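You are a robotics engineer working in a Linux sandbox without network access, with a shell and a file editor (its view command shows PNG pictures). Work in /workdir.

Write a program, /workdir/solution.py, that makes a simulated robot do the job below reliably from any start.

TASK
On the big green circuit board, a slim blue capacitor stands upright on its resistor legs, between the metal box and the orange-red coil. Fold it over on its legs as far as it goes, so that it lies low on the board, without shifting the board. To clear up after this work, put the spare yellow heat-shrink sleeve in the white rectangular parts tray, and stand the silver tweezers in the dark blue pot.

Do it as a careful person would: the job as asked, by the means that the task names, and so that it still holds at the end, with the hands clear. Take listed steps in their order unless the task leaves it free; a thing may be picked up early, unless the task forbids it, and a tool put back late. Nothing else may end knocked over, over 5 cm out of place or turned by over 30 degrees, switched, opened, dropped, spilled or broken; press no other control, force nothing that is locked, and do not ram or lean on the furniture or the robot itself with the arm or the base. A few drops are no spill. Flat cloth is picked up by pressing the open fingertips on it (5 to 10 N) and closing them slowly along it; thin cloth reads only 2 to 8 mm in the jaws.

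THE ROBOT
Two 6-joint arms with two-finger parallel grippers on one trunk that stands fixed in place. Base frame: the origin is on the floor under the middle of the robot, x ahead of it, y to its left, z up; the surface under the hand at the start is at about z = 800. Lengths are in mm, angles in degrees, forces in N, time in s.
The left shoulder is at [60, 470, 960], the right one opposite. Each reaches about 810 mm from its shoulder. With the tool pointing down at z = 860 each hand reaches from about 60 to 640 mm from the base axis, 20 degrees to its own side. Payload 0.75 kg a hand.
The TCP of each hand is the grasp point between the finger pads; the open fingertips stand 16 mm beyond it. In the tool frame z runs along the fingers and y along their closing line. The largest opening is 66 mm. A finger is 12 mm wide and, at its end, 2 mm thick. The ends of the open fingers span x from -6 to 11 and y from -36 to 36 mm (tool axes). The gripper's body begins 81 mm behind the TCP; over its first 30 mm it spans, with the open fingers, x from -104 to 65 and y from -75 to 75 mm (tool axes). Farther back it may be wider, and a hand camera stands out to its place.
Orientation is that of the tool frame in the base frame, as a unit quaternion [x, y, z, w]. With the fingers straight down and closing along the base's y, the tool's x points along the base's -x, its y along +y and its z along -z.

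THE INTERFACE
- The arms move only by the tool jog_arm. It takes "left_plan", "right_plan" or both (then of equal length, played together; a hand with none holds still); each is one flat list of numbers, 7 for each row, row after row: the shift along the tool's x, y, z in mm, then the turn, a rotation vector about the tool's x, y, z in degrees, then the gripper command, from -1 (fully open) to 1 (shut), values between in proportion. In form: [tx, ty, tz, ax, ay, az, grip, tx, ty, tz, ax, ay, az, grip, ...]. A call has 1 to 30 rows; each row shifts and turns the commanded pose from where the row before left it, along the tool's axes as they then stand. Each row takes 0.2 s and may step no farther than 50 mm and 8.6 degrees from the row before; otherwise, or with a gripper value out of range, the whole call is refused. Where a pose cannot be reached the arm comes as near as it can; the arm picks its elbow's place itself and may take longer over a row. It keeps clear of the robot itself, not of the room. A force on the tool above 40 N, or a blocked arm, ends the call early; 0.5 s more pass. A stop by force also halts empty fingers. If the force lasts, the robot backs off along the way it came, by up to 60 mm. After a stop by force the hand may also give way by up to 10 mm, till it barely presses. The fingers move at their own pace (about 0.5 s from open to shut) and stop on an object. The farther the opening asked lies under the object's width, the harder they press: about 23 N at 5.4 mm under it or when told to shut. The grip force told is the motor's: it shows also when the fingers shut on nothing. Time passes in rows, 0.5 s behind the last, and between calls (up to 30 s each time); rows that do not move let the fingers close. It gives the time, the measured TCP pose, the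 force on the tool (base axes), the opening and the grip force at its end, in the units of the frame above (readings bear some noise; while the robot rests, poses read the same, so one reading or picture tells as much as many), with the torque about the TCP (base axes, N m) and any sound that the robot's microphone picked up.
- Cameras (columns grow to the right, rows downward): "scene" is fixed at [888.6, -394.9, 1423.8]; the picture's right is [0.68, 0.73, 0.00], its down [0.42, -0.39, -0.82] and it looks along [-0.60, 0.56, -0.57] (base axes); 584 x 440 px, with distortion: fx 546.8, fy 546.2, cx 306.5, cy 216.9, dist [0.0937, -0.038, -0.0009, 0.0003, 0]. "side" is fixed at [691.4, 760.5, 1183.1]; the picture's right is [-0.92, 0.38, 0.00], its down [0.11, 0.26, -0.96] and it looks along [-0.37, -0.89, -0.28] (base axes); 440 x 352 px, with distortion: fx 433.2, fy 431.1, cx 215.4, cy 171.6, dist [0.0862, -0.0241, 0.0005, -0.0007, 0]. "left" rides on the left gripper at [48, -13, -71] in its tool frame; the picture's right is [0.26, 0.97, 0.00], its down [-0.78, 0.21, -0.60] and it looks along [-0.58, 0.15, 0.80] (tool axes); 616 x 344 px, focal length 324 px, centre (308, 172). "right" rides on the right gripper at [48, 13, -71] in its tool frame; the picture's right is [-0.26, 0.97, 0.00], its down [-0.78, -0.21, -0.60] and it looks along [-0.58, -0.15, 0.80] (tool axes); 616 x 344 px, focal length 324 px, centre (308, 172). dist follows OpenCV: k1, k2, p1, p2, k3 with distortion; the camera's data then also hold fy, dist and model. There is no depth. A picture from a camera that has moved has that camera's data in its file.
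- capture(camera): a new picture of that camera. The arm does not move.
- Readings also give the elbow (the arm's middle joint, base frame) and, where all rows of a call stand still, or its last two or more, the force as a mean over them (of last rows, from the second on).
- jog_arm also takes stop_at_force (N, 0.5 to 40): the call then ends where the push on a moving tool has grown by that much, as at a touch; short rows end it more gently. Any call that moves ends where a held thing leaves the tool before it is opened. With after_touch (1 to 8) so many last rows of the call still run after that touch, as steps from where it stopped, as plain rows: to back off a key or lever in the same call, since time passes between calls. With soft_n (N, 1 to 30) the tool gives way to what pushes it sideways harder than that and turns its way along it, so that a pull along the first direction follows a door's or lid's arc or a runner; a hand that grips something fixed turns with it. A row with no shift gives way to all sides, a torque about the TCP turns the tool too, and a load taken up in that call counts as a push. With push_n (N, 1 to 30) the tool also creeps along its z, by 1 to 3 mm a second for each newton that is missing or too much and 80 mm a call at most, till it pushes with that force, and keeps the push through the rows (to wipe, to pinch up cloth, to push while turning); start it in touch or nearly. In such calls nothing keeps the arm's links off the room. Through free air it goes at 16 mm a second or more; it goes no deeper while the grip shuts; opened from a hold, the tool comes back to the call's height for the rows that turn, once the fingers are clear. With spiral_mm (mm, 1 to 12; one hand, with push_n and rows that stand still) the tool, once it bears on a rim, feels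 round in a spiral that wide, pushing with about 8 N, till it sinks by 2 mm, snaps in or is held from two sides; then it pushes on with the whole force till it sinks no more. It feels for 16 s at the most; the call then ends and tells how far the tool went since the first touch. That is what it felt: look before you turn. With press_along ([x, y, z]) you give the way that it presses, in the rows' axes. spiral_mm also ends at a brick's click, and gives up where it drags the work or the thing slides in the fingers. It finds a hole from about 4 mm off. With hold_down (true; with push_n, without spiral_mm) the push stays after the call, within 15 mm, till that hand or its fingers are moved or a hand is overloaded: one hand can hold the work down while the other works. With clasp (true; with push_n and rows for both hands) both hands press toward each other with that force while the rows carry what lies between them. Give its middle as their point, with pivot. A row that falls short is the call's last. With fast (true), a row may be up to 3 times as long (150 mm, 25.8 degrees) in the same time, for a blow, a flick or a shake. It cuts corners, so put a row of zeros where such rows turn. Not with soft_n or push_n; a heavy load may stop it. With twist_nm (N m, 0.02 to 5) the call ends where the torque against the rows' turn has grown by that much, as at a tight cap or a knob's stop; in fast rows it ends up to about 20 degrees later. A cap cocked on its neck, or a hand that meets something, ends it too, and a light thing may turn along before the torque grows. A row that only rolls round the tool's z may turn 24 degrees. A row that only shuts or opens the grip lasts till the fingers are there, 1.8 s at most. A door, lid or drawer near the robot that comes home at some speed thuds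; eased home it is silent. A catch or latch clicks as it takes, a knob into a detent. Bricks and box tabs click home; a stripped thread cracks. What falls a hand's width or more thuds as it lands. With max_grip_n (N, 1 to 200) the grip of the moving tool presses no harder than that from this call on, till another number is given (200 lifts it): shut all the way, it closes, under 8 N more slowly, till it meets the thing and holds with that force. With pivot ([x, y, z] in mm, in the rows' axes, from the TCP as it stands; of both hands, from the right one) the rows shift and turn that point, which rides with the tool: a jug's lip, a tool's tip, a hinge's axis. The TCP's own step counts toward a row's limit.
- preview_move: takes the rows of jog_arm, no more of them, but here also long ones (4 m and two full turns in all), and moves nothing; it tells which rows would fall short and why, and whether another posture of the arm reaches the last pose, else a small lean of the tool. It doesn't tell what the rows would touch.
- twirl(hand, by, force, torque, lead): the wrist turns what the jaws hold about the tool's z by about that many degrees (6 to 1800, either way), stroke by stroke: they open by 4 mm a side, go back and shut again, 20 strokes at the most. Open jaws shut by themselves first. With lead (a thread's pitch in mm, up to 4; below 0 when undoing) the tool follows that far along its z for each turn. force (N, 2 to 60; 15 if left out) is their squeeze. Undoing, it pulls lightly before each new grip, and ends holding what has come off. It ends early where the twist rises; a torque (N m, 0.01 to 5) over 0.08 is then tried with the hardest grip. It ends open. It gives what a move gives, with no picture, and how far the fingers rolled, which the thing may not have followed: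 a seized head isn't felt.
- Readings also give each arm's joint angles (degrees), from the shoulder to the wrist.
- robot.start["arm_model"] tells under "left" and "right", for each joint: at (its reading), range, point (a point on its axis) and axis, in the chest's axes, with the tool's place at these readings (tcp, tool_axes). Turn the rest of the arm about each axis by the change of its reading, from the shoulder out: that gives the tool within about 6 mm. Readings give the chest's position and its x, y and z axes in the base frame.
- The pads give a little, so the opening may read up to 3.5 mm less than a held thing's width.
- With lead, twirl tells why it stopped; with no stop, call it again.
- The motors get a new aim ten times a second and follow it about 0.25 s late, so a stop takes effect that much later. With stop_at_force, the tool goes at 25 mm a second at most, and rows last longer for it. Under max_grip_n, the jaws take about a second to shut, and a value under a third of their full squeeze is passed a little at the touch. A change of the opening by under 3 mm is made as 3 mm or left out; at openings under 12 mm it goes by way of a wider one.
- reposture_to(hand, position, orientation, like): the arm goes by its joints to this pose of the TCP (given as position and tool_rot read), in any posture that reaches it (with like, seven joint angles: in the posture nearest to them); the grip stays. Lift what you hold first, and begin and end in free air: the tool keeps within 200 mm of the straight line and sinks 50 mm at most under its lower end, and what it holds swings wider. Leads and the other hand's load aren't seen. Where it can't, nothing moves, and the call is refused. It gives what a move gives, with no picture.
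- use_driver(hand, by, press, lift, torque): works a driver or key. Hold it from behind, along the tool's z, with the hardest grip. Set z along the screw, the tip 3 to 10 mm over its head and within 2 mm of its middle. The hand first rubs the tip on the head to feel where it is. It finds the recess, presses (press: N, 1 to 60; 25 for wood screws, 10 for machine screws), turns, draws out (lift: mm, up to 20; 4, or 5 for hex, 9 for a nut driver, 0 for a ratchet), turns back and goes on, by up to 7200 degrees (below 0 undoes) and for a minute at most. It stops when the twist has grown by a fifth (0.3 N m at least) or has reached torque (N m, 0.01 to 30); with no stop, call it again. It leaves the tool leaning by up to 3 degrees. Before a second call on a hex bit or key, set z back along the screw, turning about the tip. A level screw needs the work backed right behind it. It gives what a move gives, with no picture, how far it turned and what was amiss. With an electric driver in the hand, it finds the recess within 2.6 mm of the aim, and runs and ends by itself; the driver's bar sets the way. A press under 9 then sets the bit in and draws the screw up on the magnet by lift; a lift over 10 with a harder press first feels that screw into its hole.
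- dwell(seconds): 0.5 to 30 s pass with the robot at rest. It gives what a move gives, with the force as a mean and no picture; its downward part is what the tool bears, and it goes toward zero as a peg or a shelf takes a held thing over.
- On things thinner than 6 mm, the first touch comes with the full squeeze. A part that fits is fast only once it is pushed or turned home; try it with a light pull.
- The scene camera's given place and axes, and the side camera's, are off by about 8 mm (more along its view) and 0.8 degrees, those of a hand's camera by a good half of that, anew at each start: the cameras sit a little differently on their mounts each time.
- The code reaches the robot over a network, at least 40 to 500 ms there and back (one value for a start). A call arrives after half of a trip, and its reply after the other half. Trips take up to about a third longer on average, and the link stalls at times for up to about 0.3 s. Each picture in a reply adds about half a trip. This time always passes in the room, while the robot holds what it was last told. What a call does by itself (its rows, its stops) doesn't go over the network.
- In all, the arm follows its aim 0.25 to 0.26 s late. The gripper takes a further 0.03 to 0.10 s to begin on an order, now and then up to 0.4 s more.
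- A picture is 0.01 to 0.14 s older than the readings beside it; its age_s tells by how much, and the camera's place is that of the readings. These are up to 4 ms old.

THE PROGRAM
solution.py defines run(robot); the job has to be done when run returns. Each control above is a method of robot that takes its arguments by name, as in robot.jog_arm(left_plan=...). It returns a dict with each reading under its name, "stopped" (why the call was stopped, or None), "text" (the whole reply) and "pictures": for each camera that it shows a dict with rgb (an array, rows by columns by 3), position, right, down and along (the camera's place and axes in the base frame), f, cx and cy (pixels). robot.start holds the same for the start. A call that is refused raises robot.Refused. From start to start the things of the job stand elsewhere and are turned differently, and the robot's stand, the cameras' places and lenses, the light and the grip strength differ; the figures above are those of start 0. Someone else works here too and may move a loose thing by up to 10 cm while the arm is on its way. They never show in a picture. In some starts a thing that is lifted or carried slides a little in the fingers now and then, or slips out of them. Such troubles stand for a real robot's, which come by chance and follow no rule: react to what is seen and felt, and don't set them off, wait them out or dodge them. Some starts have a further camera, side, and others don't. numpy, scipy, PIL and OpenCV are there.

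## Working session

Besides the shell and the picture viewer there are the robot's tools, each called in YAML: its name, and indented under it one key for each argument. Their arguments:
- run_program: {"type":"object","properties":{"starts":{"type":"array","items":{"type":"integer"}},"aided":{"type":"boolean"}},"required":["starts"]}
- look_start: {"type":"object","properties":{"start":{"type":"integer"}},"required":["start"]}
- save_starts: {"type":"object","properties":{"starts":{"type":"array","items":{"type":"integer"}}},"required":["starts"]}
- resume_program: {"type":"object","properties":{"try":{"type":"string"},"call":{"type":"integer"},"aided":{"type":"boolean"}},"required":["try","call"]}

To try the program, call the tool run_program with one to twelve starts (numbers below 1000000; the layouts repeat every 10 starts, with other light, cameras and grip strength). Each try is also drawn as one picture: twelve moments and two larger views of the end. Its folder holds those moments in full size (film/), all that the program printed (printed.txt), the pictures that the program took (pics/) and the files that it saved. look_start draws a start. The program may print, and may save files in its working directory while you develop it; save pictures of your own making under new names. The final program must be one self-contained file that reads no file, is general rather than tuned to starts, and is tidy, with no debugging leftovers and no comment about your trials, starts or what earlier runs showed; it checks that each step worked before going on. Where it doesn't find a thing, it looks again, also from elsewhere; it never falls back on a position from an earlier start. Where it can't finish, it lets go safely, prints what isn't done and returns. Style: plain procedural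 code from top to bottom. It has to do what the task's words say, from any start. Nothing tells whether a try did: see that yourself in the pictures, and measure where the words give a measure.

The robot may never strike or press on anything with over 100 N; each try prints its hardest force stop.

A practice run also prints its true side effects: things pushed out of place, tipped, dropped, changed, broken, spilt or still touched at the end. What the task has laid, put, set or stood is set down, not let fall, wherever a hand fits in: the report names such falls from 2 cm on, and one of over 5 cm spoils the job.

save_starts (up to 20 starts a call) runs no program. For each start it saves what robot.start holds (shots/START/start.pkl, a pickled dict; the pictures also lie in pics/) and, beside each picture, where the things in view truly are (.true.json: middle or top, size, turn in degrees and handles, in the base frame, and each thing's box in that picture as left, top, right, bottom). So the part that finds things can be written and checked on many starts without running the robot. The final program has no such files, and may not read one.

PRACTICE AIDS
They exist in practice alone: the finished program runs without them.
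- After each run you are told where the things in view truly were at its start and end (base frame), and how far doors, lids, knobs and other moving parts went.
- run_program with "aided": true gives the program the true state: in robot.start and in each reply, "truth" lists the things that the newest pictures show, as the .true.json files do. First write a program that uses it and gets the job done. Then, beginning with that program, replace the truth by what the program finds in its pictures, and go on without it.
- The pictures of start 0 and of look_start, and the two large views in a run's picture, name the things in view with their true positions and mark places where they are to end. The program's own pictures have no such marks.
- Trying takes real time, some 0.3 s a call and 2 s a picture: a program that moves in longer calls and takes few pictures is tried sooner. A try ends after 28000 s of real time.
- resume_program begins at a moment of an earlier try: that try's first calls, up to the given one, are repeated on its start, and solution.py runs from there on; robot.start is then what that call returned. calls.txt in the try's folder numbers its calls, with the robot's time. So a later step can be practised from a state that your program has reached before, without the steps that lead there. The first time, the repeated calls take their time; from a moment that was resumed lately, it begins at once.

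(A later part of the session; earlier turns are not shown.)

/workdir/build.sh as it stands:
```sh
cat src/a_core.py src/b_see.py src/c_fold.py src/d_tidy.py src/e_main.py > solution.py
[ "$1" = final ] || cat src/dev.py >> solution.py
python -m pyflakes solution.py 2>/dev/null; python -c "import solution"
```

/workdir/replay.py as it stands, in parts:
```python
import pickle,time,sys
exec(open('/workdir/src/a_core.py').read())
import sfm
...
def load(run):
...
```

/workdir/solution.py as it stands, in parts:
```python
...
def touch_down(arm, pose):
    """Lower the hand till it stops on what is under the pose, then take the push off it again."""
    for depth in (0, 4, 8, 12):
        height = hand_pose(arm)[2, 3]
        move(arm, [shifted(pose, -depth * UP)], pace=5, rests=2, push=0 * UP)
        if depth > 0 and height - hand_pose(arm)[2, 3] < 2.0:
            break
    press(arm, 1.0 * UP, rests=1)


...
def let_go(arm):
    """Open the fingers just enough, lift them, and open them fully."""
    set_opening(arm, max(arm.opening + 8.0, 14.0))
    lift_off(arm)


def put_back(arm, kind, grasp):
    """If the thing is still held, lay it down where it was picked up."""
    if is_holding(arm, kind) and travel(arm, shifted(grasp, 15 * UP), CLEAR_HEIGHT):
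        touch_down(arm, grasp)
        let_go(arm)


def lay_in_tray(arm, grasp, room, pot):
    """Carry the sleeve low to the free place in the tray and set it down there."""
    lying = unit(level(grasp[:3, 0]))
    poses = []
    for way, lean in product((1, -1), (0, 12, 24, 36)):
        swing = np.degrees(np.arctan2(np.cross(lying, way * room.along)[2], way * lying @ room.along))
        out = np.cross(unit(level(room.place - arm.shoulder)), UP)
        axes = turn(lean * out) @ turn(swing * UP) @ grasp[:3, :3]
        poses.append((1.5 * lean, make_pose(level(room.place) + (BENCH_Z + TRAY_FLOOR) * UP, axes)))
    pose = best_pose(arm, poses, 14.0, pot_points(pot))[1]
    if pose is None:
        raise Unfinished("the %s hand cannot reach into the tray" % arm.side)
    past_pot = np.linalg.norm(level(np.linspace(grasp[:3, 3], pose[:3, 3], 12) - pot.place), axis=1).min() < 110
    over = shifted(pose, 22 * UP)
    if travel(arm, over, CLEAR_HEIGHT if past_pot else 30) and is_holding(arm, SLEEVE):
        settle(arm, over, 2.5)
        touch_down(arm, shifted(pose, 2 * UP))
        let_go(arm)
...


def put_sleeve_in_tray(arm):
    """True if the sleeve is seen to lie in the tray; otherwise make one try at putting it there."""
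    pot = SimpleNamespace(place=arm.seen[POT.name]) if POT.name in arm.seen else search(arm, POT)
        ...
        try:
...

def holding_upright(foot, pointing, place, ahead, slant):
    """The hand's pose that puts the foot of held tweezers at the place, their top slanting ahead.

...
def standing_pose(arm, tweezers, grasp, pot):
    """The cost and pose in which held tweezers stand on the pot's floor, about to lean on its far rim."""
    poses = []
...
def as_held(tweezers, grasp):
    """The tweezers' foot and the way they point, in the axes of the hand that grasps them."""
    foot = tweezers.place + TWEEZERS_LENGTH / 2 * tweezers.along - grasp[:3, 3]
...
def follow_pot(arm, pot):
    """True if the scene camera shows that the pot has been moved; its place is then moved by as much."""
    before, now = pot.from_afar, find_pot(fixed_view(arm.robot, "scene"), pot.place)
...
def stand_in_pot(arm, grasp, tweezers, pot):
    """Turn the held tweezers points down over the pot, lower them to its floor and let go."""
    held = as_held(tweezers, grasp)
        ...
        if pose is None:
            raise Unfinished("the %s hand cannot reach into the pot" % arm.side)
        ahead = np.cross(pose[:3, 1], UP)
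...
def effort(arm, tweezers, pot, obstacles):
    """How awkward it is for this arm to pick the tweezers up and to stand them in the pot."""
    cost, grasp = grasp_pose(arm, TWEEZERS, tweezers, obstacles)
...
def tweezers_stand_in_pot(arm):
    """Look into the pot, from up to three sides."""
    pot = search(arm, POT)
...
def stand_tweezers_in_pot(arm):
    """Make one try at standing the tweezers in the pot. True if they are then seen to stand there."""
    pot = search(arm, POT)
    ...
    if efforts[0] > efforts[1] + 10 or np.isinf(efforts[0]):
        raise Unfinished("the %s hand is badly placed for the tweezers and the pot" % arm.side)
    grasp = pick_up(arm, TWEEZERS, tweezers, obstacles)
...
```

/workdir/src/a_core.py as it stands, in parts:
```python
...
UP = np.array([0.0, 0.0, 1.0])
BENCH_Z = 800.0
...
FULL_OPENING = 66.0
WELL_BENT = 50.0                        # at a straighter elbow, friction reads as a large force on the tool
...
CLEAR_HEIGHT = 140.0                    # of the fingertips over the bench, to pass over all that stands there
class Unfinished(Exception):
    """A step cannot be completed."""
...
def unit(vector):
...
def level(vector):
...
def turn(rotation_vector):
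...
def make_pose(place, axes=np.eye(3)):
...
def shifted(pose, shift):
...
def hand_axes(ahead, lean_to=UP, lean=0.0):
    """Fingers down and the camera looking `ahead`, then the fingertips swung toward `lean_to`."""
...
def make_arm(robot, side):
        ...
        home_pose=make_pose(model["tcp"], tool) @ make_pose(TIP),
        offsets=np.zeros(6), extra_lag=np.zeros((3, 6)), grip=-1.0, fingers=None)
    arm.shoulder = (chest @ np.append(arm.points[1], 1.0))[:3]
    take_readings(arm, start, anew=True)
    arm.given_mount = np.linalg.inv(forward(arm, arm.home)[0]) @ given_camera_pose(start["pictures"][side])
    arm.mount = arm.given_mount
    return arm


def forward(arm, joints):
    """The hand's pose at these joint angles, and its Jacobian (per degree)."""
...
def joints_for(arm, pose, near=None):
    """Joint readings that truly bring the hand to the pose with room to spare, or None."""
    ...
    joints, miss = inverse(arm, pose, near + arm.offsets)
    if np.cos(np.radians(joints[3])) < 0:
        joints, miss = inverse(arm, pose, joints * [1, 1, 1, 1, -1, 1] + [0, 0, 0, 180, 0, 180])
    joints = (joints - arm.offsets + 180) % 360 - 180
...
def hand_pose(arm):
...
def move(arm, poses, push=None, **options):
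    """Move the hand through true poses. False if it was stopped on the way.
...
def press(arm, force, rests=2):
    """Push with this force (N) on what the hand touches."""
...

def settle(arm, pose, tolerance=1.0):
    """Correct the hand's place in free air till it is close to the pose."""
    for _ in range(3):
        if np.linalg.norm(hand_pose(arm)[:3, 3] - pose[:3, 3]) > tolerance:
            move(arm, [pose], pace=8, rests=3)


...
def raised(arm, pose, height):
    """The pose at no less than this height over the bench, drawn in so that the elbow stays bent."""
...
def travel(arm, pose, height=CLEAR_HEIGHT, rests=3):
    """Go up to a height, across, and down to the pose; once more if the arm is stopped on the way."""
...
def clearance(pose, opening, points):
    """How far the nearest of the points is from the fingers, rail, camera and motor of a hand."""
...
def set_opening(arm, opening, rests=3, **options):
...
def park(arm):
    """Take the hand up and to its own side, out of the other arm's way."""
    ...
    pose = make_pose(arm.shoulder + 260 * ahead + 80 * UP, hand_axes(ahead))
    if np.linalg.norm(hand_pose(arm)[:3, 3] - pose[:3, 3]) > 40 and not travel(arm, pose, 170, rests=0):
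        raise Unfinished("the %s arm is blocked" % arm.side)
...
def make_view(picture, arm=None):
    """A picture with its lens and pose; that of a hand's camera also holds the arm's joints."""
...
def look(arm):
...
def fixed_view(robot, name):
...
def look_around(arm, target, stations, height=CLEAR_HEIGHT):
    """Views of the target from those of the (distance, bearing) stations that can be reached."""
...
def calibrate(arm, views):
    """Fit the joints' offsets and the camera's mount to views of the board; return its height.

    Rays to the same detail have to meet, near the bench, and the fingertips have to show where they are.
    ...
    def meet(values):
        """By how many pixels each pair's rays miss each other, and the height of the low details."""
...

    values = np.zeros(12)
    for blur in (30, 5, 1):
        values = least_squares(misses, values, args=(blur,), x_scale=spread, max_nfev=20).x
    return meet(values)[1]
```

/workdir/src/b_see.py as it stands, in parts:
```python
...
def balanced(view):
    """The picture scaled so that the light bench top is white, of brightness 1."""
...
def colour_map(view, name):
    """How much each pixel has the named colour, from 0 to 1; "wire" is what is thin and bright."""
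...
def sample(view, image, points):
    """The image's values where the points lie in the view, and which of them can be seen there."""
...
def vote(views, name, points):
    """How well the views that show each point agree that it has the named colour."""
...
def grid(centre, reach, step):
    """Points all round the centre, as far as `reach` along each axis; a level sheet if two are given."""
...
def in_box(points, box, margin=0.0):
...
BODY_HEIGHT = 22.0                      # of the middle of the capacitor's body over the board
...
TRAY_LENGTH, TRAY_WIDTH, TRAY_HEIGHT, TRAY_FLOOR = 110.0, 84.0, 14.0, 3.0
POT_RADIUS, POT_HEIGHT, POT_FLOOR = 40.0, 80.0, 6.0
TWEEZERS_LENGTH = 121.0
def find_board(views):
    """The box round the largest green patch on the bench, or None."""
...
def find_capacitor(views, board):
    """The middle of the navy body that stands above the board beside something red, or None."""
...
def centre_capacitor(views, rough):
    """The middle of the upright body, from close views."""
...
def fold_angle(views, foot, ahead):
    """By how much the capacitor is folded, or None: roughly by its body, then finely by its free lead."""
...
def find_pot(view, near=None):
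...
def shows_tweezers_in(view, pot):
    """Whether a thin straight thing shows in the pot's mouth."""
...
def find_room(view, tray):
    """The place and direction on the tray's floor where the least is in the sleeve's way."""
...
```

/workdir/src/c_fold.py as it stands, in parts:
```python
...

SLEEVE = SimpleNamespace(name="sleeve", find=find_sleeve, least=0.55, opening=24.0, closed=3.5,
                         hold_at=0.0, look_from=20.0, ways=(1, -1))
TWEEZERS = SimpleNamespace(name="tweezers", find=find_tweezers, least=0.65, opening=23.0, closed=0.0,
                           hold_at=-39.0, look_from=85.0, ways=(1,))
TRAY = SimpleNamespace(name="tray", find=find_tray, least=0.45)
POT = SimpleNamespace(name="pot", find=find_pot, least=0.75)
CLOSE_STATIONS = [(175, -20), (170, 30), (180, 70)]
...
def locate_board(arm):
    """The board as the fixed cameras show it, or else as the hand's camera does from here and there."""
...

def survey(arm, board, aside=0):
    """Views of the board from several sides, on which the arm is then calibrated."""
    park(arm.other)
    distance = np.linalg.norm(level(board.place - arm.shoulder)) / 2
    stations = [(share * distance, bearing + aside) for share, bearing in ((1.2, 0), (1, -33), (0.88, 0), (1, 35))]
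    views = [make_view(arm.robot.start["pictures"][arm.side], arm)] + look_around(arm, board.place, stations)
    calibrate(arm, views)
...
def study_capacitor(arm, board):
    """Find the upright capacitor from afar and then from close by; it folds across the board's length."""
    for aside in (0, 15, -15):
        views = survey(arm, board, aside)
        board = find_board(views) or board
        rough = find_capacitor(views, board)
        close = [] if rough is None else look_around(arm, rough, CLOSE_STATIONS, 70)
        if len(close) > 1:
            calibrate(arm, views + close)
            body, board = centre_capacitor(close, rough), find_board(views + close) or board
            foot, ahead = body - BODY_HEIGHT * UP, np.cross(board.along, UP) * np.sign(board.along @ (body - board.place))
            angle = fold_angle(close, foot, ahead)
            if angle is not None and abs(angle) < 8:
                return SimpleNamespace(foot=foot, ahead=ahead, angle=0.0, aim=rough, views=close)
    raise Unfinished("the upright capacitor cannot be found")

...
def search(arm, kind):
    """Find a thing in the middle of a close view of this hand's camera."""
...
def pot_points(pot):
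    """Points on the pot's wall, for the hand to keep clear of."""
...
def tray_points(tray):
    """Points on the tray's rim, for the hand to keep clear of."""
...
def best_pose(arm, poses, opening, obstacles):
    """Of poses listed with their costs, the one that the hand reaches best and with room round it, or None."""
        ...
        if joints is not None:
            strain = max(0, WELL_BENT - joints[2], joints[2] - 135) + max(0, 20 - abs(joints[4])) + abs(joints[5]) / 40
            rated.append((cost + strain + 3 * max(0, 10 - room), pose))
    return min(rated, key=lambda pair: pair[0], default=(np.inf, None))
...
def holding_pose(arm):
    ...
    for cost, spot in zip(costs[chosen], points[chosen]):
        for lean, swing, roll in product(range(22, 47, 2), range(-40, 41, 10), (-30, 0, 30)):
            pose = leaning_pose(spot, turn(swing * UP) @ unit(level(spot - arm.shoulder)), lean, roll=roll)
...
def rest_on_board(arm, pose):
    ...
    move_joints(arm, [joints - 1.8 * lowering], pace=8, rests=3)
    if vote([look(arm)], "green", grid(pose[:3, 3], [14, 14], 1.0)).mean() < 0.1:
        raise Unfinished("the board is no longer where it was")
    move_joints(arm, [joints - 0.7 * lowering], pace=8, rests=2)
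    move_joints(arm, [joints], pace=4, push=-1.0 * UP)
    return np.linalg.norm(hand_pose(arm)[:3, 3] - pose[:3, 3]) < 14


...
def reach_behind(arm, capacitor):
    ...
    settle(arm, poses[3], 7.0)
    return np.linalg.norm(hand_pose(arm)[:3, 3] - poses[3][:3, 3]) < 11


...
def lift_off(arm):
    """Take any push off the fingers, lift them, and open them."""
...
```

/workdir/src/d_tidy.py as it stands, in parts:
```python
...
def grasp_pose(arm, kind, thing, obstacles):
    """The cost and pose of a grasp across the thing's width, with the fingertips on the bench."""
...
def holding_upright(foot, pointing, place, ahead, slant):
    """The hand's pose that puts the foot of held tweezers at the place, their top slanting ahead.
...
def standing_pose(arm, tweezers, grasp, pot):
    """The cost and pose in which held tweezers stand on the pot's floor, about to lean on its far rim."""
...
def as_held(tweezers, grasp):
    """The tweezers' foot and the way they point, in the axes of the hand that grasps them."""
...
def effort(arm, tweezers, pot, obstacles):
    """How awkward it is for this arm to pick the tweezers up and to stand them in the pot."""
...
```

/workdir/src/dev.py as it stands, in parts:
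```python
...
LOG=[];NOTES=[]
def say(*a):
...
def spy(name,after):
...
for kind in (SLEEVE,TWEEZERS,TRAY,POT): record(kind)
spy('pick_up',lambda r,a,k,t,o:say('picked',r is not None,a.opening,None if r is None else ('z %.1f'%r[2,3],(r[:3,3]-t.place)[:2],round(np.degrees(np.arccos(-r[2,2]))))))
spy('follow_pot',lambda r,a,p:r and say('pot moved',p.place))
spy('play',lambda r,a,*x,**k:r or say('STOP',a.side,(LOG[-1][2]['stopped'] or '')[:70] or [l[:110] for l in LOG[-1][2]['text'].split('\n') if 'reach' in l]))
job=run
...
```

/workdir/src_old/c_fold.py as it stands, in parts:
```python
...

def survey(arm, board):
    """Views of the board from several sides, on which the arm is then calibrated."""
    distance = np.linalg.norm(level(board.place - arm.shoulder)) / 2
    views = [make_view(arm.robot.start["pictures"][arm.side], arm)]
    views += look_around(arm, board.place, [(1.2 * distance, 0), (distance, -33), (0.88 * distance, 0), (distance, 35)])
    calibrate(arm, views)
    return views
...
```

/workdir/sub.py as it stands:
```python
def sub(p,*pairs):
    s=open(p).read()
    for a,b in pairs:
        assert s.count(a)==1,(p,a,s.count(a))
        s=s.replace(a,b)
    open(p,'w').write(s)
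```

```bash
cd /workdir && python - <<'E'
from sub import sub
sub('src/a_core.py',
("""    if np.cos(np.radians(joints[3])) < 0:
""","""    if np.cos(np.radians(joints[3] - near[3] / 3)) < 0:
"""))
E
cat > t44.py <<'E'
exec(open('replay.py').read())
for f in 'b_see c_fold d_tidy'.split(): exec(open(f'src/{f}.py').read())
T={0:((357,31,173),(443,-106)),1:((336,26,-164),(374,-86)),2:((403,-45,18),(406,-245)),3:((302,24,-131),(424,44)),4:((363,93,153),(357,-18)),5:((361,-8,171),(328,-119)),6:((347,-11,-104),(388,-204)),7:((299,35,91),(348,-247)),8:((316,3,-100),(438,-191)),9:((471,101,-95),(434,-123))}
for s,((x,y,yaw),p) in T.items():
    st=pickle.load(open(f'shots/{s}/start.pkl','rb'));rb=SimpleNamespace(start=st)
    tw=SimpleNamespace(place=np.array([x,y,802.]),along=-turn(yaw*UP)[:,0]);pot=SimpleNamespace(place=np.array([*p,880.]))
    dy={2:-50,7:-50,4:50}.get(s,0)
    tray=SimpleNamespace(place=np.array([380,150+dy,814.]),along=np.array([0,1.,0]))
    obs=np.vstack([pot_points(pot),tray_points(tray)])
    for h in ('left','right'):
        a=make_arm(rb,h)
        c,g=grasp_pose(a,TWEEZERS,tw,obs)
        if g is None: print(s,h,'no grasp');continue
        c2,sp=standing_pose(a,tw,g,pot)
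        if sp is None: print(s,h,round(c),'no stand');continue
        held=as_held(tw,g);ahead=np.cross(sp[:3,1],UP)
        over=holding_upright(*held,pot.place+28*UP,ahead,5)
        before=raised(a,make_pose(over[:3,3],hand_axes(ahead,ahead,30)),0)
        J=[joints_for(a,q) for q in (g,before,over,sp)]
        print(s,h[0],round(c),round(c2),'lean',round(np.degrees(np.arccos(-g[2,2]))),*[None if j is None else np.round(j[2:]).astype(int) for j in J])
E
python t44.py
```

```text
0 l 3 14 lean 0 [  78    0   63 -128] [ 45  12  70 -25] [ 77 -57 -34  50] [ 63 -87 -24  77]
0 r 3 10 lean 0 [  51    0   76 -110] [82  0 53  0] [125   0 -41   0] [116   0 -29   0]
1 l 3 11 lean 0 [  74    0   64 -101] [47  0 66  0] [ 98   0 -30   0] [ 89   0 -24   0]
1 r 3 10 lean 0 [  64    0   69 -132] [91  0 50  0] [132   0 -43   0] [124   0 -33   0]
2 left 74 no stand
2 r 9 14 lean 0 [42  0 80 31] [104  26  60 -60] [133 -76 -71  40] [130 -76 -56  34]
3 l 2 10 lean 0 [ 71   0  66 -65] [73  0 56  0] [118   0 -38   0] [108   0 -26   0]
3 r 4 11 lean 0 [  75    0   64 -164] [48  0 66  0] [101   0 -31   0] [ 92   0 -26   0]
4 l 4 10 lean 0 [  95    0   55 -154] [69  0 57  0] [115   0 -37   0] [106   0 -24   0]
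4 right no grasp
5 l 3 11 lean 0 [  65    0   69 -128] [47  0 66  0] [ 96   0 -29   0] [ 87   0 -23   0]
5 r 3 10 lean 0 [  66    0   68 -110] [104   0  47   0] [143   0 -46   0] [136   0 -39   0]
6 l 16 32 lean 0 [ 35   0  84 -42] [43  0 68  0] [ 61   0 -13   0] [ 48   0 -12   0]
6 r 4 14 lean 0 [ 78   0  62 160] [106  16  51 -33] [142 -47 -55  27] [137 -44 -45  22]
7 left 4 no stand
7 r 19 41 lean 12 [ 57   6  62 -29] [114 -27  60  62] [143  71 -88 -27] [141  69 -74 -17]
8 left 1 no stand
8 r 4 10 lean 0 [ 79   0  62 160] [97  0 49  0] [138   0 -45   0] [130   0 -36   0]
9 l 7 14 lean 0 [ 44   0  79 -50] [ 44 -12  70  25] [ 74  59 -33 -52] [ 59 -88  24  98]
9 right no grasp
```

```bash
cd /workdir && python - <<'E'
from sub import sub
sub('src/c_fold.py',
("""            strain = max(0, WELL_BENT - joints[2], joints[2] - 135) + max(0, 20 - abs(joints[4])) + abs(joints[5]) / 40
""","""            strain = (max(0, WELL_BENT - joints[2], joints[2] - 135) + max(0, 20 - abs(joints[4]))
                      + abs(joints[3]) / 8 + abs(joints[5]) / 40)
"""))
E
python t44.py
cat > t45.py <<'E'
exec(open('replay.py').read())
for f in 'b_see c_fold d_tidy'.split(): exec(open(f'src/{f}.py').read())
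rng=np.random.default_rng(int(sys.argv[1]))
st=pickle.load(open(f'shots/0/start.pkl','rb'));rb=SimpleNamespace(start=st)
A=[make_arm(rb,h) for h in('left','right')]
tray=SimpleNamespace(place=np.array([380,150,814.]),along=np.array([0,1.,0]))
n=0
while n<100:
    x,y,yaw=rng.uniform(290,480),rng.uniform(-60,120),rng.uniform(-180,180);p=rng.uniform(320,450),rng.uniform(-260,50)
    tw=SimpleNamespace(place=np.array([x,y,802.]),along=-turn(yaw*UP)[:,0]);pot=SimpleNamespace(place=np.array([*p,880.]))
    line=tw.place+np.linspace(-60,60,13)[:,None]*tw.along
    if in_box(line,SimpleNamespace(place=tray.place,along=tray.along,length=110,width=84),15).any() or np.linalg.norm(level(line-pot.place),axis=1).min()<55: continue
    n+=1
    obs=np.vstack([pot_points(pot),tray_points(tray)])
    e=[effort(a,tw,pot,obs) for a in A]
    if min(e)>70: print(np.round([x,y,yaw,*p]),np.round(e),[np.round(grasp_pose(a,TWEEZERS,tw,obs)[0]) for a in A],round(np.linalg.norm(level(tw.place-39*tw.along-pot.place))))
E
python t45.py 0 > o0.txt & python t45.py 1 > o1.txt; wait; cat o0.txt o1.txt
```

```text
0 l 3 15 lean 0 [  78    0   63 -128] [45  0 67  0] [ 83   0 -23   0] [ 72   0 -15   0]
0 r 3 10 lean 0 [  51    0   76 -110] [82  0 53  0] [125   0 -41   0] [116   0 -29   0]
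1 l 3 11 lean 0 [  74    0   64 -101] [47  0 66  0] [ 98   0 -30   0] [ 89   0 -24   0]
1 r 3 10 lean 0 [  64    0   69 -132] [91  0 50  0] [132   0 -43   0] [124   0 -33   0]
2 left 77 no stand
2 r 9 16 lean 0 [42  0 80 31] [110   0  47   0] [149   0 -47   0] [142   0 -41   0]
3 l 2 10 lean 0 [ 71   0  66 -65] [73  0 56  0] [118   0 -38   0] [108   0 -26   0]
3 r 4 11 lean 0 [  75    0   64 -164] [48  0 66  0] [101   0 -31   0] [ 92   0 -26   0]
4 l 4 10 lean 0 [  95    0   55 -154] [69  0 57  0] [115   0 -37   0] [106   0 -24   0]
4 right no grasp
5 l 3 11 lean 0 [  65    0   69 -128] [47  0 66  0] [ 96   0 -29   0] [ 87   0 -23   0]
5 r 3 10 lean 0 [  66    0   68 -110] [104   0  47   0] [143   0 -46   0] [136   0 -39   0]
6 l 16 32 lean 0 [ 35   0  84 -42] [43  0 68  0] [ 61   0 -13   0] [ 48   0 -12   0]
6 r 4 14 lean 0 [ 78   0  62 160] [108   0  47   0] [147   0 -47   0] [140   0 -40   0]
7 left 4 no stand
7 r 19 50 lean 12 [ 57   6  62 -29] [114 -27  60  62] [143  71 -88 -27] [141  69 -74 -17]
8 left 1 no stand
8 r 4 10 lean 0 [ 79   0  62 160] [97  0 49  0] [138   0 -45   0] [130   0 -36   0]
9 l 7 17 lean 0 [ 44   0  79 -50] [45  0 67  0] [ 80   0 -22   0] [ 68   0 -14   0]
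9 right no grasp
[ 421.   10. -131.  414.  -97.] [inf inf] [np.float64(46.0), np.float64(inf)] 80
[459. -19.  44. 331.  -2.] [inf inf] [np.float64(inf), np.float64(39.0)] 156
[392.  20. 155. 325. -33.] [78. 91.] [np.float64(68.0), np.float64(77.0)] 76
[463. -52. 116. 374.  -3.] [inf inf] [np.float64(inf), np.float64(45.0)] 73
[ 425.   23.    3.  423. -231.] [inf inf] [np.float64(24.0), np.float64(50.0)] 259
[ 423.   -7.   96.  394. -231.] [inf 73.] [np.float64(4.0), np.float64(31.0)] 264
[ 469.  -24.    4.  323. -209.] [inf inf] [np.float64(84.0), np.float64(41.0)] 264
[ 466.  -33.   32.  411. -218.] [inf 73.] [np.float64(inf), np.float64(36.0)] 224
[ 446.   45.   -8.  353. -237.] [inf inf] [np.float64(21.0), np.float64(91.0)] 307
[446.  10. -12. 427. -49.] [inf inf] [np.float64(inf), np.float64(inf)] 77
[ 450.   28.   -9.  354. -212.] [71. inf] [np.float64(32.0), np.float64(83.0)] 269
[318.  -9.  83. 394.  19.] [90. inf] [np.float64(90.0), np.float64(101.0)] 72
[ 416.   59. -149.  396.  -32.] [inf inf] [np.float64(64.0), np.float64(inf)] 72
[ 370.    8. -137.  376.  -67.] [inf inf] [np.float64(inf), np.float64(inf)] 59
[ 474.  -47.  101.  382. -220.] [inf 77.] [np.float64(35.0), np.float64(35.0)] 227
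[ 358.   42.    1.  401. -236.] [inf 77.] [np.float64(1.0), np.float64(36.0)] 279
[415. -16.  97. 348.  -2.] [81. inf] [np.float64(81.0), np.float64(inf)] 68
[ 363.  -56. -151.  348. -131.] [inf inf] [np.float64(inf), np.float64(inf)] 59
[ 470.   57.   31.  328. -244.] [inf inf] [np.float64(20.0), np.float64(69.0)] 365
[ 475.  -29.   41.  325. -232.] [inf inf] [np.float64(inf), np.float64(37.0)] 290
[ 462.  103. -145.  369. -119.] [108. 106.] [np.float64(103.0), np.float64(103.0)] 208
[477.  10.  -1. 343.  -5.] [inf inf] [np.float64(54.0), np.float64(79.0)] 174
[ 442.   12.  -18.  440. -238.] [inf inf] [np.float64(38.0), np.float64(71.0)] 241
[480.  -6. -11. 402. -48.] [inf inf] [np.float64(inf), np.float64(inf)] 121
```

```bash
cd /workdir && cat > t46.py <<'E'
exec(open('replay.py').read())
for f in 'b_see c_fold d_tidy'.split(): exec(open(f'src/{f}.py').read())
st=pickle.load(open(f'shots/0/start.pkl','rb'));rb=SimpleNamespace(start=st)
A=[make_arm(rb,h) for h in('left','right')]
tw=SimpleNamespace(place=np.array([350,0,802.]),along=np.array([-1.,0,0]))
lean=float(sys.argv[1])
g=make_pose(level(tw.place-39*tw.along)+800*UP,hand_axes(-tw.along,-tw.along,lean))
print('lean',lean,list(range(-350,151,50)))
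for x in range(240,541,50):
    print(x,' '.join('%3.0f/%3.0f'%tuple(standing_pose(a,tw,g,SimpleNamespace(place=np.array([x,y,880.])))[0] for a in A) for y in range(-350,151,50)))
E
(python t46.py 0; python t46.py 24) > o0.txt & (python t46.py -24; python t46.py 12) > o1.txt; wait; cat o0.txt o1.txt; python calls.py runs/022_start7 | awk '{print $1,$2,$3,$(NF-2),$(NF-1),$NF}' | head -0; python - <<'E'
import pickle,glob
for run in sorted(glob.glob('runs/02[02]*/log.pkl')):
    L,N=pickle.load(open(run,'rb'))
    print(run,sorted({r[h+'_opening'] for n,kw,r in L if n=='jog_arm' for h in('left','right') if r[h+'_opening']<13}))
E
```

```text
lean 0.0 [-350, -300, -250, -200, -150, -100, -50, 0, 50, 100, 150]
240 inf/inf inf/ 43  28/ 37  15/ 30  11/ 28  10/ 17  10/ 10  10/ 10  10/ 10  17/ 10  28/ 11
290 inf/ 41 inf/ 37  38/ 31  18/ 29  11/ 20  11/ 12  10/ 10  10/ 10  10/ 10  11/ 11  20/ 11
340 inf/ 34 inf/ 30 inf/ 29  23/ 21  13/ 14  11/ 10  10/ 10  10/ 10  10/ 10  10/ 11  14/ 13
390 inf/ 29 inf/ 27 inf/ 20  29/ 13  17/ 10  11/ 10  11/ 10  10/ 10  10/ 11  10/ 11  10/ 17
440 inf/ 19 inf/ 16 inf/ 11 inf/ 10  23/ 10  14/ 10  11/ 10  10/ 10  10/ 11  10/ 14  10/ 23
490 inf/ 10 inf/ 10 inf/ 10 inf/ 10  36/ 10  20/ 10  12/ 10  11/ 11  10/ 12  10/ 20  10/ 36
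540 inf/ 10 inf/ 10 inf/ 10 inf/ 10 inf/ 10  28/ 10  18/ 11  11/ 11  11/ 18  10/ 28  10/inf
lean 24.0 [-350, -300, -250, -200, -150, -100, -50, 0, 50, 100, 150]
240 inf/inf inf/inf inf/inf inf/inf inf/inf inf/inf inf/inf inf/inf inf/inf inf/inf inf/inf
290 inf/inf inf/inf inf/inf inf/inf inf/inf inf/inf inf/inf inf/inf inf/inf inf/inf inf/inf
340 inf/inf inf/inf inf/inf inf/inf inf/inf inf/inf inf/inf inf/inf inf/inf inf/inf inf/inf
390 inf/inf inf/inf inf/inf inf/inf inf/inf inf/inf inf/inf inf/inf inf/inf inf/inf inf/inf
440 inf/inf inf/inf inf/inf inf/inf inf/inf inf/inf inf/inf inf/inf inf/inf inf/inf inf/inf
490 inf/inf inf/inf inf/inf inf/inf inf/inf inf/inf inf/inf inf/inf inf/inf inf/inf inf/inf
540 inf/inf inf/inf inf/inf inf/inf inf/inf inf/inf inf/inf inf/inf inf/inf inf/inf inf/inf
lean -24.0 [-350, -300, -250, -200, -150, -100, -50, 0, 50, 100, 150]
240 inf/inf inf/ 29 inf/ 23   1/ 17   2/ 17   6/ 10  12/ 12  14/ 14  12/ 12  10/  6  17/  3
290 inf/ 27 inf/ 22 inf/ 17   7/ 17   0/ 13   6/ 10   9/ 13  14/ 14  13/  9  10/  6  13/  0
340 inf/ 19 inf/ 17 inf/ 17  17/ 14   0/  9   4/ 12   6/ 14  12/ 12  14/  7  12/  4   9/  0
390 inf/ 17 inf/ 16 inf/ 13 inf/  9   6/ 12   0/ 15   6/ 13   9/  9  13/  6  15/  0  12/  6
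440 inf/ 12 inf/ 10 inf/ 10 inf/ 12  17/ 15   0/ 13   3/ 10   6/  6  10/  3  13/  0  15/ 17
490 inf/ 11 inf/ 12 inf/ 14 inf/ 14 inf/ 13   8/ 10   0/  6   4/  4   6/  0  10/  8  13/inf
540 inf/ 15 inf/ 14 inf/ 13 inf/ 12 inf/  8 inf/  6   7/  4   0/  0   4/  7   6/inf   8/inf
lean 12.0 [-350, -300, -250, -200, -150, -100, -50, 0, 50, 100, 150]
240 inf/inf inf/ 65  38/ 59  31/ 52  32/ 49  32/ 41  32/ 32  31/ 31  32/ 32  41/ 32  49/ 32
290 inf/ 62 inf/ 59 inf/ 54  32/ 52  31/ 44  31/ 36  32/ 32  31/ 31  32/ 32  36/ 31  44/ 31
340 inf/ 56 inf/ 53 inf/ 52  34/ 45  32/ 38  31/ 32  32/ 31  32/ 32  31/ 32  32/ 31  38/ 32
390 inf/ 52 inf/ 49 inf/ 43  42/ 37  31/ 31  32/ 32  31/ 31  32/ 32  31/ 31  32/ 32  31/ 31
440 inf/ 44 inf/ 40 inf/ 35 inf/ 32  35/ 31  31/ 31  32/ 32  31/ 31  32/ 32  31/ 31  31/ 35
490 inf/ 33 inf/ 31 inf/ 31 inf/ 31  50/ 32  32/ 32  31/ 31  32/ 32  31/ 31  32/ 32  32/ 50
540 inf/ 31 inf/ 32 inf/ 32 inf/ 32 inf/ 31  40/ 32  32/ 32  31/ 31  32/ 32  32/ 40  31/inf
runs/020_start0/log.pkl [0.0, 6.5, 7.2, 7.6]
runs/020_start1/log.pkl [0.0, 4.2, 4.3, 6.2]
runs/020_start3/log.pkl [0.0, 6.2, 7.3, 7.6]
runs/022_start2/log.pkl [0.0, 6.7, 7.2, 7.4]
runs/022_start5/log.pkl [0.0, 6.2, 7.4]
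runs/022_start6/log.pkl [0.0, 1.5, 6.3, 7.0, 7.4]
runs/022_start7/log.pkl [0.0, 5.9, 6.3, 7.0, 7.3]
```

```bash
cd /workdir && cp -r src src_old2 && python - <<'E'
from sub import sub
sub('src/a_core.py',
("""        offsets=np.zeros(6), extra_lag=np.zeros((3, 6)), grip=-1.0, fingers=None)
""","""        offsets=np.zeros(6), extra_lag=np.zeros((3, 6)), grip=-1.0, fingers=None, calibrated=False, surveys=0)
"""),
("""    arm.mount = arm.given_mount
    return arm
""","""    arm.mount = arm.given_mount
    arm.first_view = make_view(start["pictures"][side], arm)
    return arm
"""),
("""def settle(arm, pose, tolerance=1.0):
    \"\"\"Correct the hand's place in free air till it is close to the pose.\"\"\"
    for _ in range(3):
        if np.linalg.norm(hand_pose(arm)[:3, 3] - pose[:3, 3]) > tolerance:
            move(arm, [pose], pace=8, rests=3)
""","""def distance_to(arm, pose):
    return np.linalg.norm(hand_pose(arm)[:3, 3] - pose[:3, 3])


def settle(arm, pose, tolerance):
    \"\"\"Correct the hand's place in free air, if it is farther than this from the pose.\"\"\"
    for _ in range(3):
        if distance_to(arm, pose) > tolerance:
            move(arm, [pose], pace=8, rests=3)
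"""),
("""    if np.linalg.norm(hand_pose(arm)[:3, 3] - pose[:3, 3]) > 40 and not travel""","""    if distance_to(arm, pose) > 40 and not travel"""),
("""    \"\"\"Fit the joints' offsets and the camera's mount to views of the board; return its height.
""","""    \"\"\"Fit the joints' offsets and the camera's mount to views of the board.
"""),
("""    values = np.zeros(12)
    for blur in (30, 5, 1):
        values = least_squares(misses, values, args=(blur,), x_scale=spread, max_nfev=20).x
    return meet(values)[1]
""","""    values = np.zeros(12)
    for blur in (15, 4, 1):
        values = least_squares(misses, values, args=(blur,), x_scale=spread, max_nfev=20).x
    arm.calibrated = np.median(np.abs(np.concatenate(meet(values)[0]))) < 0.6 and np.all(np.abs(values) < 5 * spread)
    if not arm.calibrated:
        arm.offsets, arm.mount = np.zeros(6), arm.given_mount
        raise Unfinished("the %s arm's pictures do not agree with each other" % arm.side)
"""))
sub('src/c_fold.py',
("""SLEEVE = SimpleNamespace(name="sleeve", find=find_sleeve, least=0.55, opening=24.0, closed=3.5,
                         hold_at=0.0, look_from=20.0, ways=(1, -1))
TWEEZERS = SimpleNamespace(name="tweezers", find=find_tweezers, least=0.65, opening=23.0, closed=0.0,
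                           hold_at=-39.0, look_from=85.0, ways=(1,))
""","""SLEEVE = SimpleNamespace(name="sleeve", find=find_sleeve, least=0.55, look_from=20.0, closed=3.5, thinnest=4.8)
TWEEZERS = SimpleNamespace(name="tweezers", find=find_tweezers, least=0.6, look_from=46.0, closed=0.0, thinnest=0.7)
"""),
("""def survey(arm, board, aside=0):
    \"\"\"Views of the board from several sides, on which the arm is then calibrated.\"\"\"
    park(arm.other)
    distance = np.linalg.norm(level(board.place - arm.shoulder)) / 2
""","""def survey(arm, board):
    \"\"\"Views of the board from several sides, other ones each time, on which the arm is then calibrated.\"\"\"
    park(arm.other)
    distance, aside = np.linalg.norm(level(board.place - arm.shoulder)) / 2, (0, 12, -12)[arm.surveys % 3]
    arm.surveys += 1
"""),
("""    views = [make_view(arm.robot.start["pictures"][arm.side], arm)] + look_around""","""    views = [arm.first_view] + look_around"""),
("""    for aside in (0, 15, -15):
        views = survey(arm, board, aside)
        board = find_board(views) or board
        rough = find_capacitor(views, board)
        close = [] if rough is None else look_around(arm, rough, CLOSE_STATIONS, 70)
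        if len(close) > 1:
            calibrate(arm, views + close)
            body, board = centre_capacitor(close, rough), find_board(views + close) or board
            foot, ahead = body - BODY_HEIGHT * UP, np.cross(board.along, UP) * np.sign(board.along @ (body - board.place))
            angle = fold_angle(close, foot, ahead)
            if angle is not None and abs(angle) < 8:
                return SimpleNamespace(foot=foot, ahead=ahead, angle=0.0, aim=rough, views=close)
""","""    views = survey(arm, board)
    board = find_board(views) or board
    rough = find_capacitor(views, board)
    close = [] if rough is None else look_around(arm, rough, CLOSE_STATIONS, 70)
    if len(close) > 1:
        calibrate(arm, views + close)
        body, board = centre_capacitor(close, rough), find_board(views + close) or board
        foot, ahead = body - BODY_HEIGHT * UP, np.cross(board.along, UP) * np.sign(board.along @ (body - board.place))
        angle = fold_angle(close, foot, ahead)
        if angle is not None and abs(angle) < 8:
            return SimpleNamespace(foot=foot, ahead=ahead, aim=rough, views=close)
"""),
("product(range(22, 47, 2), range(-40, 41, 10), (-30, 0, 30))","product(range(14, 47, 2), range(-40, 41, 10), (-30, 0, 30))"),
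("""    if vote([look(arm)], "green", grid(pose[:3, 3], [14, 14], 1.0)).mean() < 0.1:
        raise""","""    view = look(arm)
    green, shown = sample(view, colour_map(view, "green"), grid(pose[:3, 3], [25, 25], 1.0))
    if np.sum(green * shown) < 0.2 * shown.sum():
        raise"""),
("""    return np.linalg.norm(hand_pose(arm)[:3, 3] - pose[:3, 3]) < 14
""","""    return distance_to(arm, pose) < 14
"""),
("""    return np.linalg.norm(hand_pose(arm)[:3, 3] - poses[3][:3, 3]) < 11
""","""    return distance_to(arm, poses[3]) < 11
"""),
)
E
cat > src/d_tidy.py <<'E'


# ---------------------------------------------------------------- picking up and laying down

GRASP_OPENING = 23.0
# Grasps as: how far along the thing from its middle, which way round, and the hand's lean toward its camera's view.
SLEEVE_GRASPS = list(product([0], [1, -1], range(-36, 37, 12)))
BLUNT_END_GRASPS = list(product([-39], [1], range(-36, 13, 12)))
ANY_TWEEZERS_GRASPS = list(product([-39, -10, 20], [1, -1], range(-36, 37, 12)))


def grasp_pose(arm, grasps, thing, obstacles):
    """The cost and pose of the best of these grasps across the thing's width, with the fingertips on the bench."""
    poses = []
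    for (offset, way, lean), skew in product(grasps, (0, -10, 10)):
        place, ahead = level(thing.place + offset * thing.along) + BENCH_Z * UP, turn(skew * UP) @ thing.along * -way
        poses.append((1.5 * abs(lean) + 2 * abs(skew), make_pose(place, hand_axes(ahead, ahead, lean))))
    return best_pose(arm, poses, GRASP_OPENING, obstacles)


def moved_with(pose, thing, goal):
    """The hand's pose after it has shifted and turned a lying thing to the goal, at the same height."""
    swing = turn(np.degrees(np.arctan2(np.cross(thing.along, goal.along)[2], thing.along @ goal.along)) * UP)
    place = level(goal.place) + swing @ (pose[:3, 3] - level(thing.place))
    return make_pose(place, swing @ pose[:3, :3])


def touch_down(arm, pose):
    """Lower the hand till it stops on what is under the pose, then take the push off it again."""
    for depth in (0, 4, 8, 12):
        height = hand_pose(arm)[2, 3]
        move(arm, [shifted(pose, -depth * UP)], pace=5, rests=2, push=0 * UP)
        if depth > 0 and height - hand_pose(arm)[2, 3] < 2.0:
            break
    press(arm, 1.0 * UP, rests=1)


def is_holding(arm, kind):
    """Whether the thing is between the shut fingers. If not, it will be looked for under them."""
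    if kind.thinnest < arm.opening < 14.0:
        return True
    arm.seen[kind.name] = level(hand_pose(arm)[:3, 3]) + BENCH_Z * UP
    return False


def let_go(arm):
    """Open the fingers just enough, lift them, and open them fully."""
    set_opening(arm, max(arm.opening + 8.0, 14.0))
    lift_off(arm)


def pick_up(arm, kind, thing, pose, obstacles):
    """Take a thing off the bench by this grasp, corrected by a last look. The grasp as it was made, or None."""
    over = make_pose(thing.place + kind.look_from * unit(level(pose[:3, 0])), pose[:3, :3])
    way_in = np.linspace(raised(arm, over, 45), raised(arm, pose, 45), 4)
    height = 45 if min(clearance(each, FULL_OPENING, obstacles) for each in way_in) > 15 else 100
    if not travel(arm, raised(arm, over, height), rests=4):
        return None
    seen = kind.find(look(arm), thing.place)
    seen.along *= np.sign(seen.along @ thing.along)
    if seen.score < 0.8 * kind.least or np.linalg.norm(seen.place - thing.place) > 20 or seen.along @ thing.along < 0.96:
        return None
    pose = moved_with(pose, thing, seen)
    thing.place, thing.along = seen.place, seen.along
    set_opening(arm, GRASP_OPENING)
    if not travel(arm, shifted(pose, 12 * UP), height):
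        return None
    settle(arm, shifted(pose, 12 * UP), 3.5)
    touch_down(arm, pose)
    set_opening(arm, kind.closed)
    grasp = hand_pose(arm)
    if is_holding(arm, kind):
        move(arm, [raised(arm, grasp, 30)], pace=10, rests=2)
    if is_holding(arm, kind):
        return grasp
    let_go(arm)
    return None


def lay_down(arm, kind, pose, height=CLEAR_HEIGHT):
    """Carry what is held at this height to the pose, and set it down there."""
    over = shifted(pose, 20 * UP)
    if travel(arm, over, height) and is_holding(arm, kind):
        settle(arm, over, 2.5)
        touch_down(arm, pose)
        arm.seen[kind.name] = pose[:3, 3]
        let_go(arm)


def put_back(arm, kind, grasp):
    """If the thing is still held, lay it down where it was picked up."""
    if arm.grip > 0 and is_holding(arm, kind):
        lay_down(arm, kind, grasp)


# ---------------------------------------------------------------- the sleeve

def lay_in_tray(arm, grasp, sleeve, room, pot):
    """Carry the sleeve to the free place in the tray, low unless the pot is in the way, and set it down there."""
    out = np.cross(unit(level(room.place - arm.shoulder)), UP)
    place = level(room.place) + (BENCH_Z + TRAY_FLOOR + 2) * UP
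    poses = []
    for way, lean in product((1, -1), (0, 12, 24, 36)):
        turned = moved_with(grasp, sleeve, SimpleNamespace(place=place, along=way * room.along))
        poses.append((1.5 * lean, make_pose(place, turn(lean * out) @ turned[:3, :3])))
    pose = best_pose(arm, poses, 14.0, pot_points(pot))[1]
    if pose is None:
        raise Unfinished("the %s hand cannot reach into the tray" % arm.side)
    past_pot = np.linalg.norm(level(np.linspace(grasp[:3, 3], place, 12) - pot.place), axis=1).min() < 130
    lay_down(arm, SLEEVE, pose, CLEAR_HEIGHT if past_pot else 30)


def put_sleeve_in_tray(arm):
    """True if the sleeve is seen to lie in the tray; otherwise make one try at putting it there."""
    pot = SimpleNamespace(place=arm.seen[POT.name]) if POT.name in arm.seen else search(arm, POT)
    tray, sleeve = search(arm, TRAY), search(arm, SLEEVE)
    if in_box(sleeve.place, tray, -8):
        return True
    room, obstacles = find_room(tray.view, tray), np.vstack([pot_points(pot), tray_points(tray)])
    pose = grasp_pose(arm, SLEEVE_GRASPS, sleeve, obstacles)[1]
    if pose is None:
        raise Unfinished("the %s hand cannot get at the sleeve" % arm.side)
    grasp = pick_up(arm, SLEEVE, sleeve, pose, obstacles)
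    if grasp is not None:
        try:
            lay_in_tray(arm, grasp, sleeve, room, pot)
        finally:
            put_back(arm, SLEEVE, grasp)
    return False


# ---------------------------------------------------------------- the tweezers

def as_held(tweezers, grasp):
    """The tweezers' foot and the way they point, in the axes of the hand that grasps them."""
    foot = tweezers.place + TWEEZERS_LENGTH / 2 * tweezers.along - grasp[:3, 3]
    return foot @ grasp[:3, :3] * [1, 0, 1], tweezers.along @ grasp[:3, :3]


def holding_upright(foot, pointing, place, ahead, slant):
    """The hand's pose that puts the foot of held tweezers at the place, their top slanting ahead."""
    axes = hand_axes(ahead, ahead, 90 - slant - np.degrees(np.arctan2(pointing[2], pointing[0])))
    return make_pose(place - axes @ foot, axes)


def standing_pose(arm, tweezers, grasp, pot):
    """The cost and pose in which held tweezers stand on the pot's floor, about to lean on its far rim."""
    poses = []
    for slant, bearing in product((15, 9, 21), range(-60, 61, 20)):
        ahead = turn(bearing * UP) @ unit(level(pot.place - arm.shoulder))
        aside = POT_RADIUS - 8 - (POT_HEIGHT - POT_FLOOR) * np.tan(np.radians(slant))
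        place = level(pot.place) + aside * ahead + (BENCH_Z + POT_FLOOR) * UP
        pose = holding_upright(*as_held(tweezers, grasp), place, ahead, slant)
        poses.append((abs(slant - 15) + abs(bearing) / 10, pose))
    return best_pose(arm, poses, 16.0, pot_points(pot))


def effort(arm, tweezers, pot, obstacles):
    """How awkward it is for this arm to pick the tweezers up and to stand them in the pot."""
    cost, grasp = grasp_pose(arm, BLUNT_END_GRASPS, tweezers, obstacles)
    return cost if grasp is None else cost + standing_pose(arm, tweezers, grasp, pot)[0]


def handier_place(arm, tweezers, grasp, pot, obstacles):
    """The nearest place on bare bench to carry the tweezers to, from which a hand can easily stand them in the pot."""
    park(arm)
    view = fixed_view(arm.robot, "scene")
    bare = ndimage.median_filter(balanced(view).min(axis=2), 5) > 0.55
    for shift in sorted(grid(np.zeros(3), [120, 120], 40).reshape(-1, 3), key=np.linalg.norm):
        for angle in (0, 40, -40, 80, -80, 120, -120, 160, -160):
            goal = SimpleNamespace(place=tweezers.place + shift, along=turn(angle * UP) @ tweezers.along,
                                   length=TWEEZERS_LENGTH, width=10.0)
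            under = goal.place + grid(np.zeros(3), [75, 20], 2.5) @ np.array([goal.along, np.cross(UP, goal.along), UP])
            if (np.multiply(*sample(view, bare, under)).mean() > 0.95 and not in_box(obstacles, goal, 25).any()
                    and best_pose(arm, [(0, moved_with(grasp, tweezers, goal))], GRASP_OPENING, obstacles)[0] < 25
                    and min(effort(each, goal, pot, obstacles) for each in (arm, arm.other)) < 50):
                return goal
    return None


def lay_tweezers_handier(arm, tweezers, pot, obstacles):
    """Take the tweezers in any way, and lay them down where they can be taken by their blunt end."""
    pose = grasp_pose(arm, ANY_TWEEZERS_GRASPS, tweezers, obstacles)[1]
    goal = None if pose is None else handier_place(arm, tweezers, pose, pot, obstacles)
    if goal is None:
        raise Unfinished("the %s hand cannot get the tweezers to the pot" % arm.side)
    grasp = pick_up(arm, TWEEZERS, tweezers, pose, obstacles)
    if grasp is not None:
        try:
            lay_down(arm, TWEEZERS, moved_with(grasp, tweezers, goal))
        finally:
            put_back(arm, TWEEZERS, grasp)


def follow_pot(arm, pot):
    """True if the scene camera shows that the pot has been moved; its place is then moved by as much."""
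    before, now = pot.from_afar, find_pot(fixed_view(arm.robot, "scene"), pot.place)
    if min(before.score, now.score) < POT.least or np.linalg.norm(now.place - before.place) < 8:
        return False
    pot.place, pot.from_afar = pot.place + now.place - before.place, now
    arm.seen[POT.name] = pot.place
    return True


def stand_in_pot(arm, grasp, tweezers, pot):
    """Turn the held tweezers points down over the pot, lower them to its floor and let go."""
    held = as_held(tweezers, grasp)
    for _ in range(3):
        pose = standing_pose(arm, tweezers, grasp, pot)[1]
        if pose is None:
            raise Unfinished("the %s hand cannot reach into the pot" % arm.side)
        ahead = np.cross(pose[:3, 1], UP)
        over = holding_upright(*held, pot.place + 28 * UP, ahead, 5)
        before = raised(arm, make_pose(over[:3, 3], hand_axes(ahead, ahead, 30)), 0)
        way_in = [holding_upright(*held, pot.place - 20 * UP, ahead, 9), shifted(pose, 12 * UP - 4 * ahead)]
        arrived = move(arm, [raised(arm, hand_pose(arm), 150), before, over], pace=30, rests=3)
        if not is_holding(arm, TWEEZERS):
            return
        if not arrived or follow_pot(arm, pot):
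            continue
        settle(arm, over, 4.0)
        if is_holding(arm, TWEEZERS) and move(arm, way_in, pace=12, rests=3) and is_holding(arm, TWEEZERS):
            touch_down(arm, pose)
            set_opening(arm, 26.0)
            move(arm, [shifted(pose, 10 * UP - 20 * pose[:3, 2]), shifted(over, -25 * over[:3, 2])], pace=12, rests=0)
            set_opening(arm, FULL_OPENING)
        else:
            move(arm, [over], pace=12, rests=0)
        move(arm, [before], pace=30, rests=0)
        if not is_holding(arm, TWEEZERS):
            return


def tweezers_stand_in_pot(arm):
    """Look into the pot, from up to three sides."""
    pot = search(arm, POT)
    return shows_tweezers_in(pot.view, pot) or any(
        shows_tweezers_in(view, find_pot(view, pot.place))
        for bearing in (50, -50) for view in look_around(arm, pot.place, [(290, bearing)]))


def stand_tweezers_in_pot(arm):
    """Make one try at standing the tweezers in the pot. True if they are then seen to stand there."""
    pot = search(arm, POT)
    pot.from_afar = find_pot(fixed_view(arm.robot, "scene"), pot.place)
    obstacles = np.vstack([pot_points(pot), tray_points(search(arm, TRAY))])
    tweezers = search(arm, TWEEZERS)
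    mine, others = (effort(each, tweezers, pot, obstacles) for each in (arm, arm.other))
    if min(mine, others) > 85:
        lay_tweezers_handier(arm, tweezers, pot, obstacles)
        return False
    if mine > others + 10:
        raise Unfinished("the %s hand is badly placed for the tweezers and the pot" % arm.side)
    grasp = pick_up(arm, TWEEZERS, tweezers, grasp_pose(arm, BLUNT_END_GRASPS, tweezers, obstacles)[1], obstacles)
    if grasp is None:
        return False
    try:
        stand_in_pot(arm, grasp, tweezers, pot)
    finally:
        put_back(arm, TWEEZERS, grasp)
    lift_off(arm)
    return tweezers_stand_in_pot(arm)
E
cat > src/e_main.py <<'E'


# ---------------------------------------------------------------- the job

def clear_away(arm):
    """Lift and open both hands and park them, as far as that can be done."""
    for each, action in product((arm, arm.other), (lift_off, park)):
        try:
            action(each)
        except (Unfinished, arm.robot.Refused) as error:
            print("The %s arm could not be cleared away: %s" % (each.side, error))


def keep_trying(job, step, arm, tries):
    """Repeat a step till it sees its work done, changing hands where one cannot go on."""
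    reason = "it was not seen to be done"
    for _ in range(tries):
        try:
            if step is not fold_capacitor:
                park(arm.other)
                if not arm.calibrated:
                    survey(arm, locate_board(arm))
            if step(arm):
                print("Done:", job)
                return
            lift_off(arm)
        except (Unfinished, arm.robot.Refused) as error:
            reason, arm = error, arm.other
            clear_away(arm)
    print("Not done: %s (%s)" % (job, reason))


def run(robot):
    left, right = make_arm(robot, "left"), make_arm(robot, "right")
    left.other, right.other = right, left
    left.seen = right.seen = {}
    keep_trying("fold the capacitor over", fold_capacitor, left, 5)
    keep_trying("put the sleeve in the tray", put_sleeve_in_tray, left, 9)
    keep_trying("stand the tweezers in the pot", stand_tweezers_in_pot, left, 12)
    clear_away(left)
E
python - <<'E'
from sub import sub
sub('src/dev.py',
("spy('pick_up',lambda r,a,k,t,o:","spy('pick_up',lambda r,a,k,t,p,o:"),
("spy('follow_pot',lambda r,a,p:r and say('pot moved',p.place))\n","""spy('follow_pot',lambda r,a,p:say('pot moved',p.place) if r else say('pot seen',round(p.from_afar.score,2),round(find_pot(make_view(LOG[-1][2]['pictures']['scene']),p.place).score,2)))
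spy('handier_place',lambda r,*a:say('handier',r))
_init=Unfinished.__init__
def _say_init(self,*a): say('unfinished',*a); _init(self,*a)
Unfinished.__init__=_say_init
_mj=move_joints
def move_joints(arm,waypoints,*a,**k):
    pts=[arm.joints]+list(waypoints)
    for p,q in zip(pts,pts[1:]):
        z=[forward(arm,j+arm.offsets)[0][2,3] for j in np.linspace(p,q,9)]
        if min(z)<min(z[0],z[-1])-15: say('sink',arm.side,round(z[0]),round(min(z)),round(z[-1]))
    return _mj(arm,waypoints,*a,**k)
"""))
E
sh build.sh
sed -i 's/grasp_pose(a,TWEEZERS/grasp_pose(a,BLUNT_END_GRASPS/' t44.py t45.py; python t44.py
```

```text
0 l 3 15 lean 0 [  78    0   63 -128] [45  0 67  0] [ 83   0 -23   0] [ 72   0 -15   0]
0 r 3 10 lean 0 [  51    0   76 -110] [82  0 53  0] [125   0 -41   0] [116   0 -29   0]
1 l 3 11 lean 0 [  74    0   64 -101] [47  0 66  0] [ 98   0 -30   0] [ 89   0 -24   0]
1 r 3 10 lean 0 [  64    0   69 -132] [91  0 50  0] [132   0 -43   0] [124   0 -33   0]
2 left no grasp
2 r 9 16 lean 0 [42  0 80 31] [110   0  47   0] [149   0 -47   0] [142   0 -41   0]
3 l 2 10 lean 0 [ 71   0  66 -65] [73  0 56  0] [118   0 -38   0] [108   0 -26   0]
3 r 4 11 lean 0 [  75    0   64 -164] [48  0 66  0] [101   0 -31   0] [ 92   0 -26   0]
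4 l 4 10 lean 0 [  95    0   55 -154] [69  0 57  0] [115   0 -37   0] [106   0 -24   0]
4 right no grasp
5 l 3 11 lean 0 [  65    0   69 -128] [47  0 66  0] [ 96   0 -29   0] [ 87   0 -23   0]
5 r 3 10 lean 0 [  66    0   68 -110] [104   0  47   0] [143   0 -46   0] [136   0 -39   0]
6 l 16 32 lean 0 [ 35   0  84 -42] [43  0 68  0] [ 61   0 -13   0] [ 48   0 -12   0]
6 r 4 14 lean 0 [ 78   0  62 160] [108   0  47   0] [147   0 -47   0] [140   0 -40   0]
7 left 4 no stand
7 r 19 50 lean 12 [ 57   6  62 -29] [114 -27  60  62] [143  71 -88 -27] [141  69 -74 -17]
8 left 1 no stand
8 r 4 10 lean 0 [ 79   0  62 160] [97  0 49  0] [138   0 -45   0] [130   0 -36   0]
9 l 7 17 lean 0 [ 44   0  79 -50] [45  0 67  0] [ 80   0 -22   0] [ 68   0 -14   0]
9 right no grasp
```

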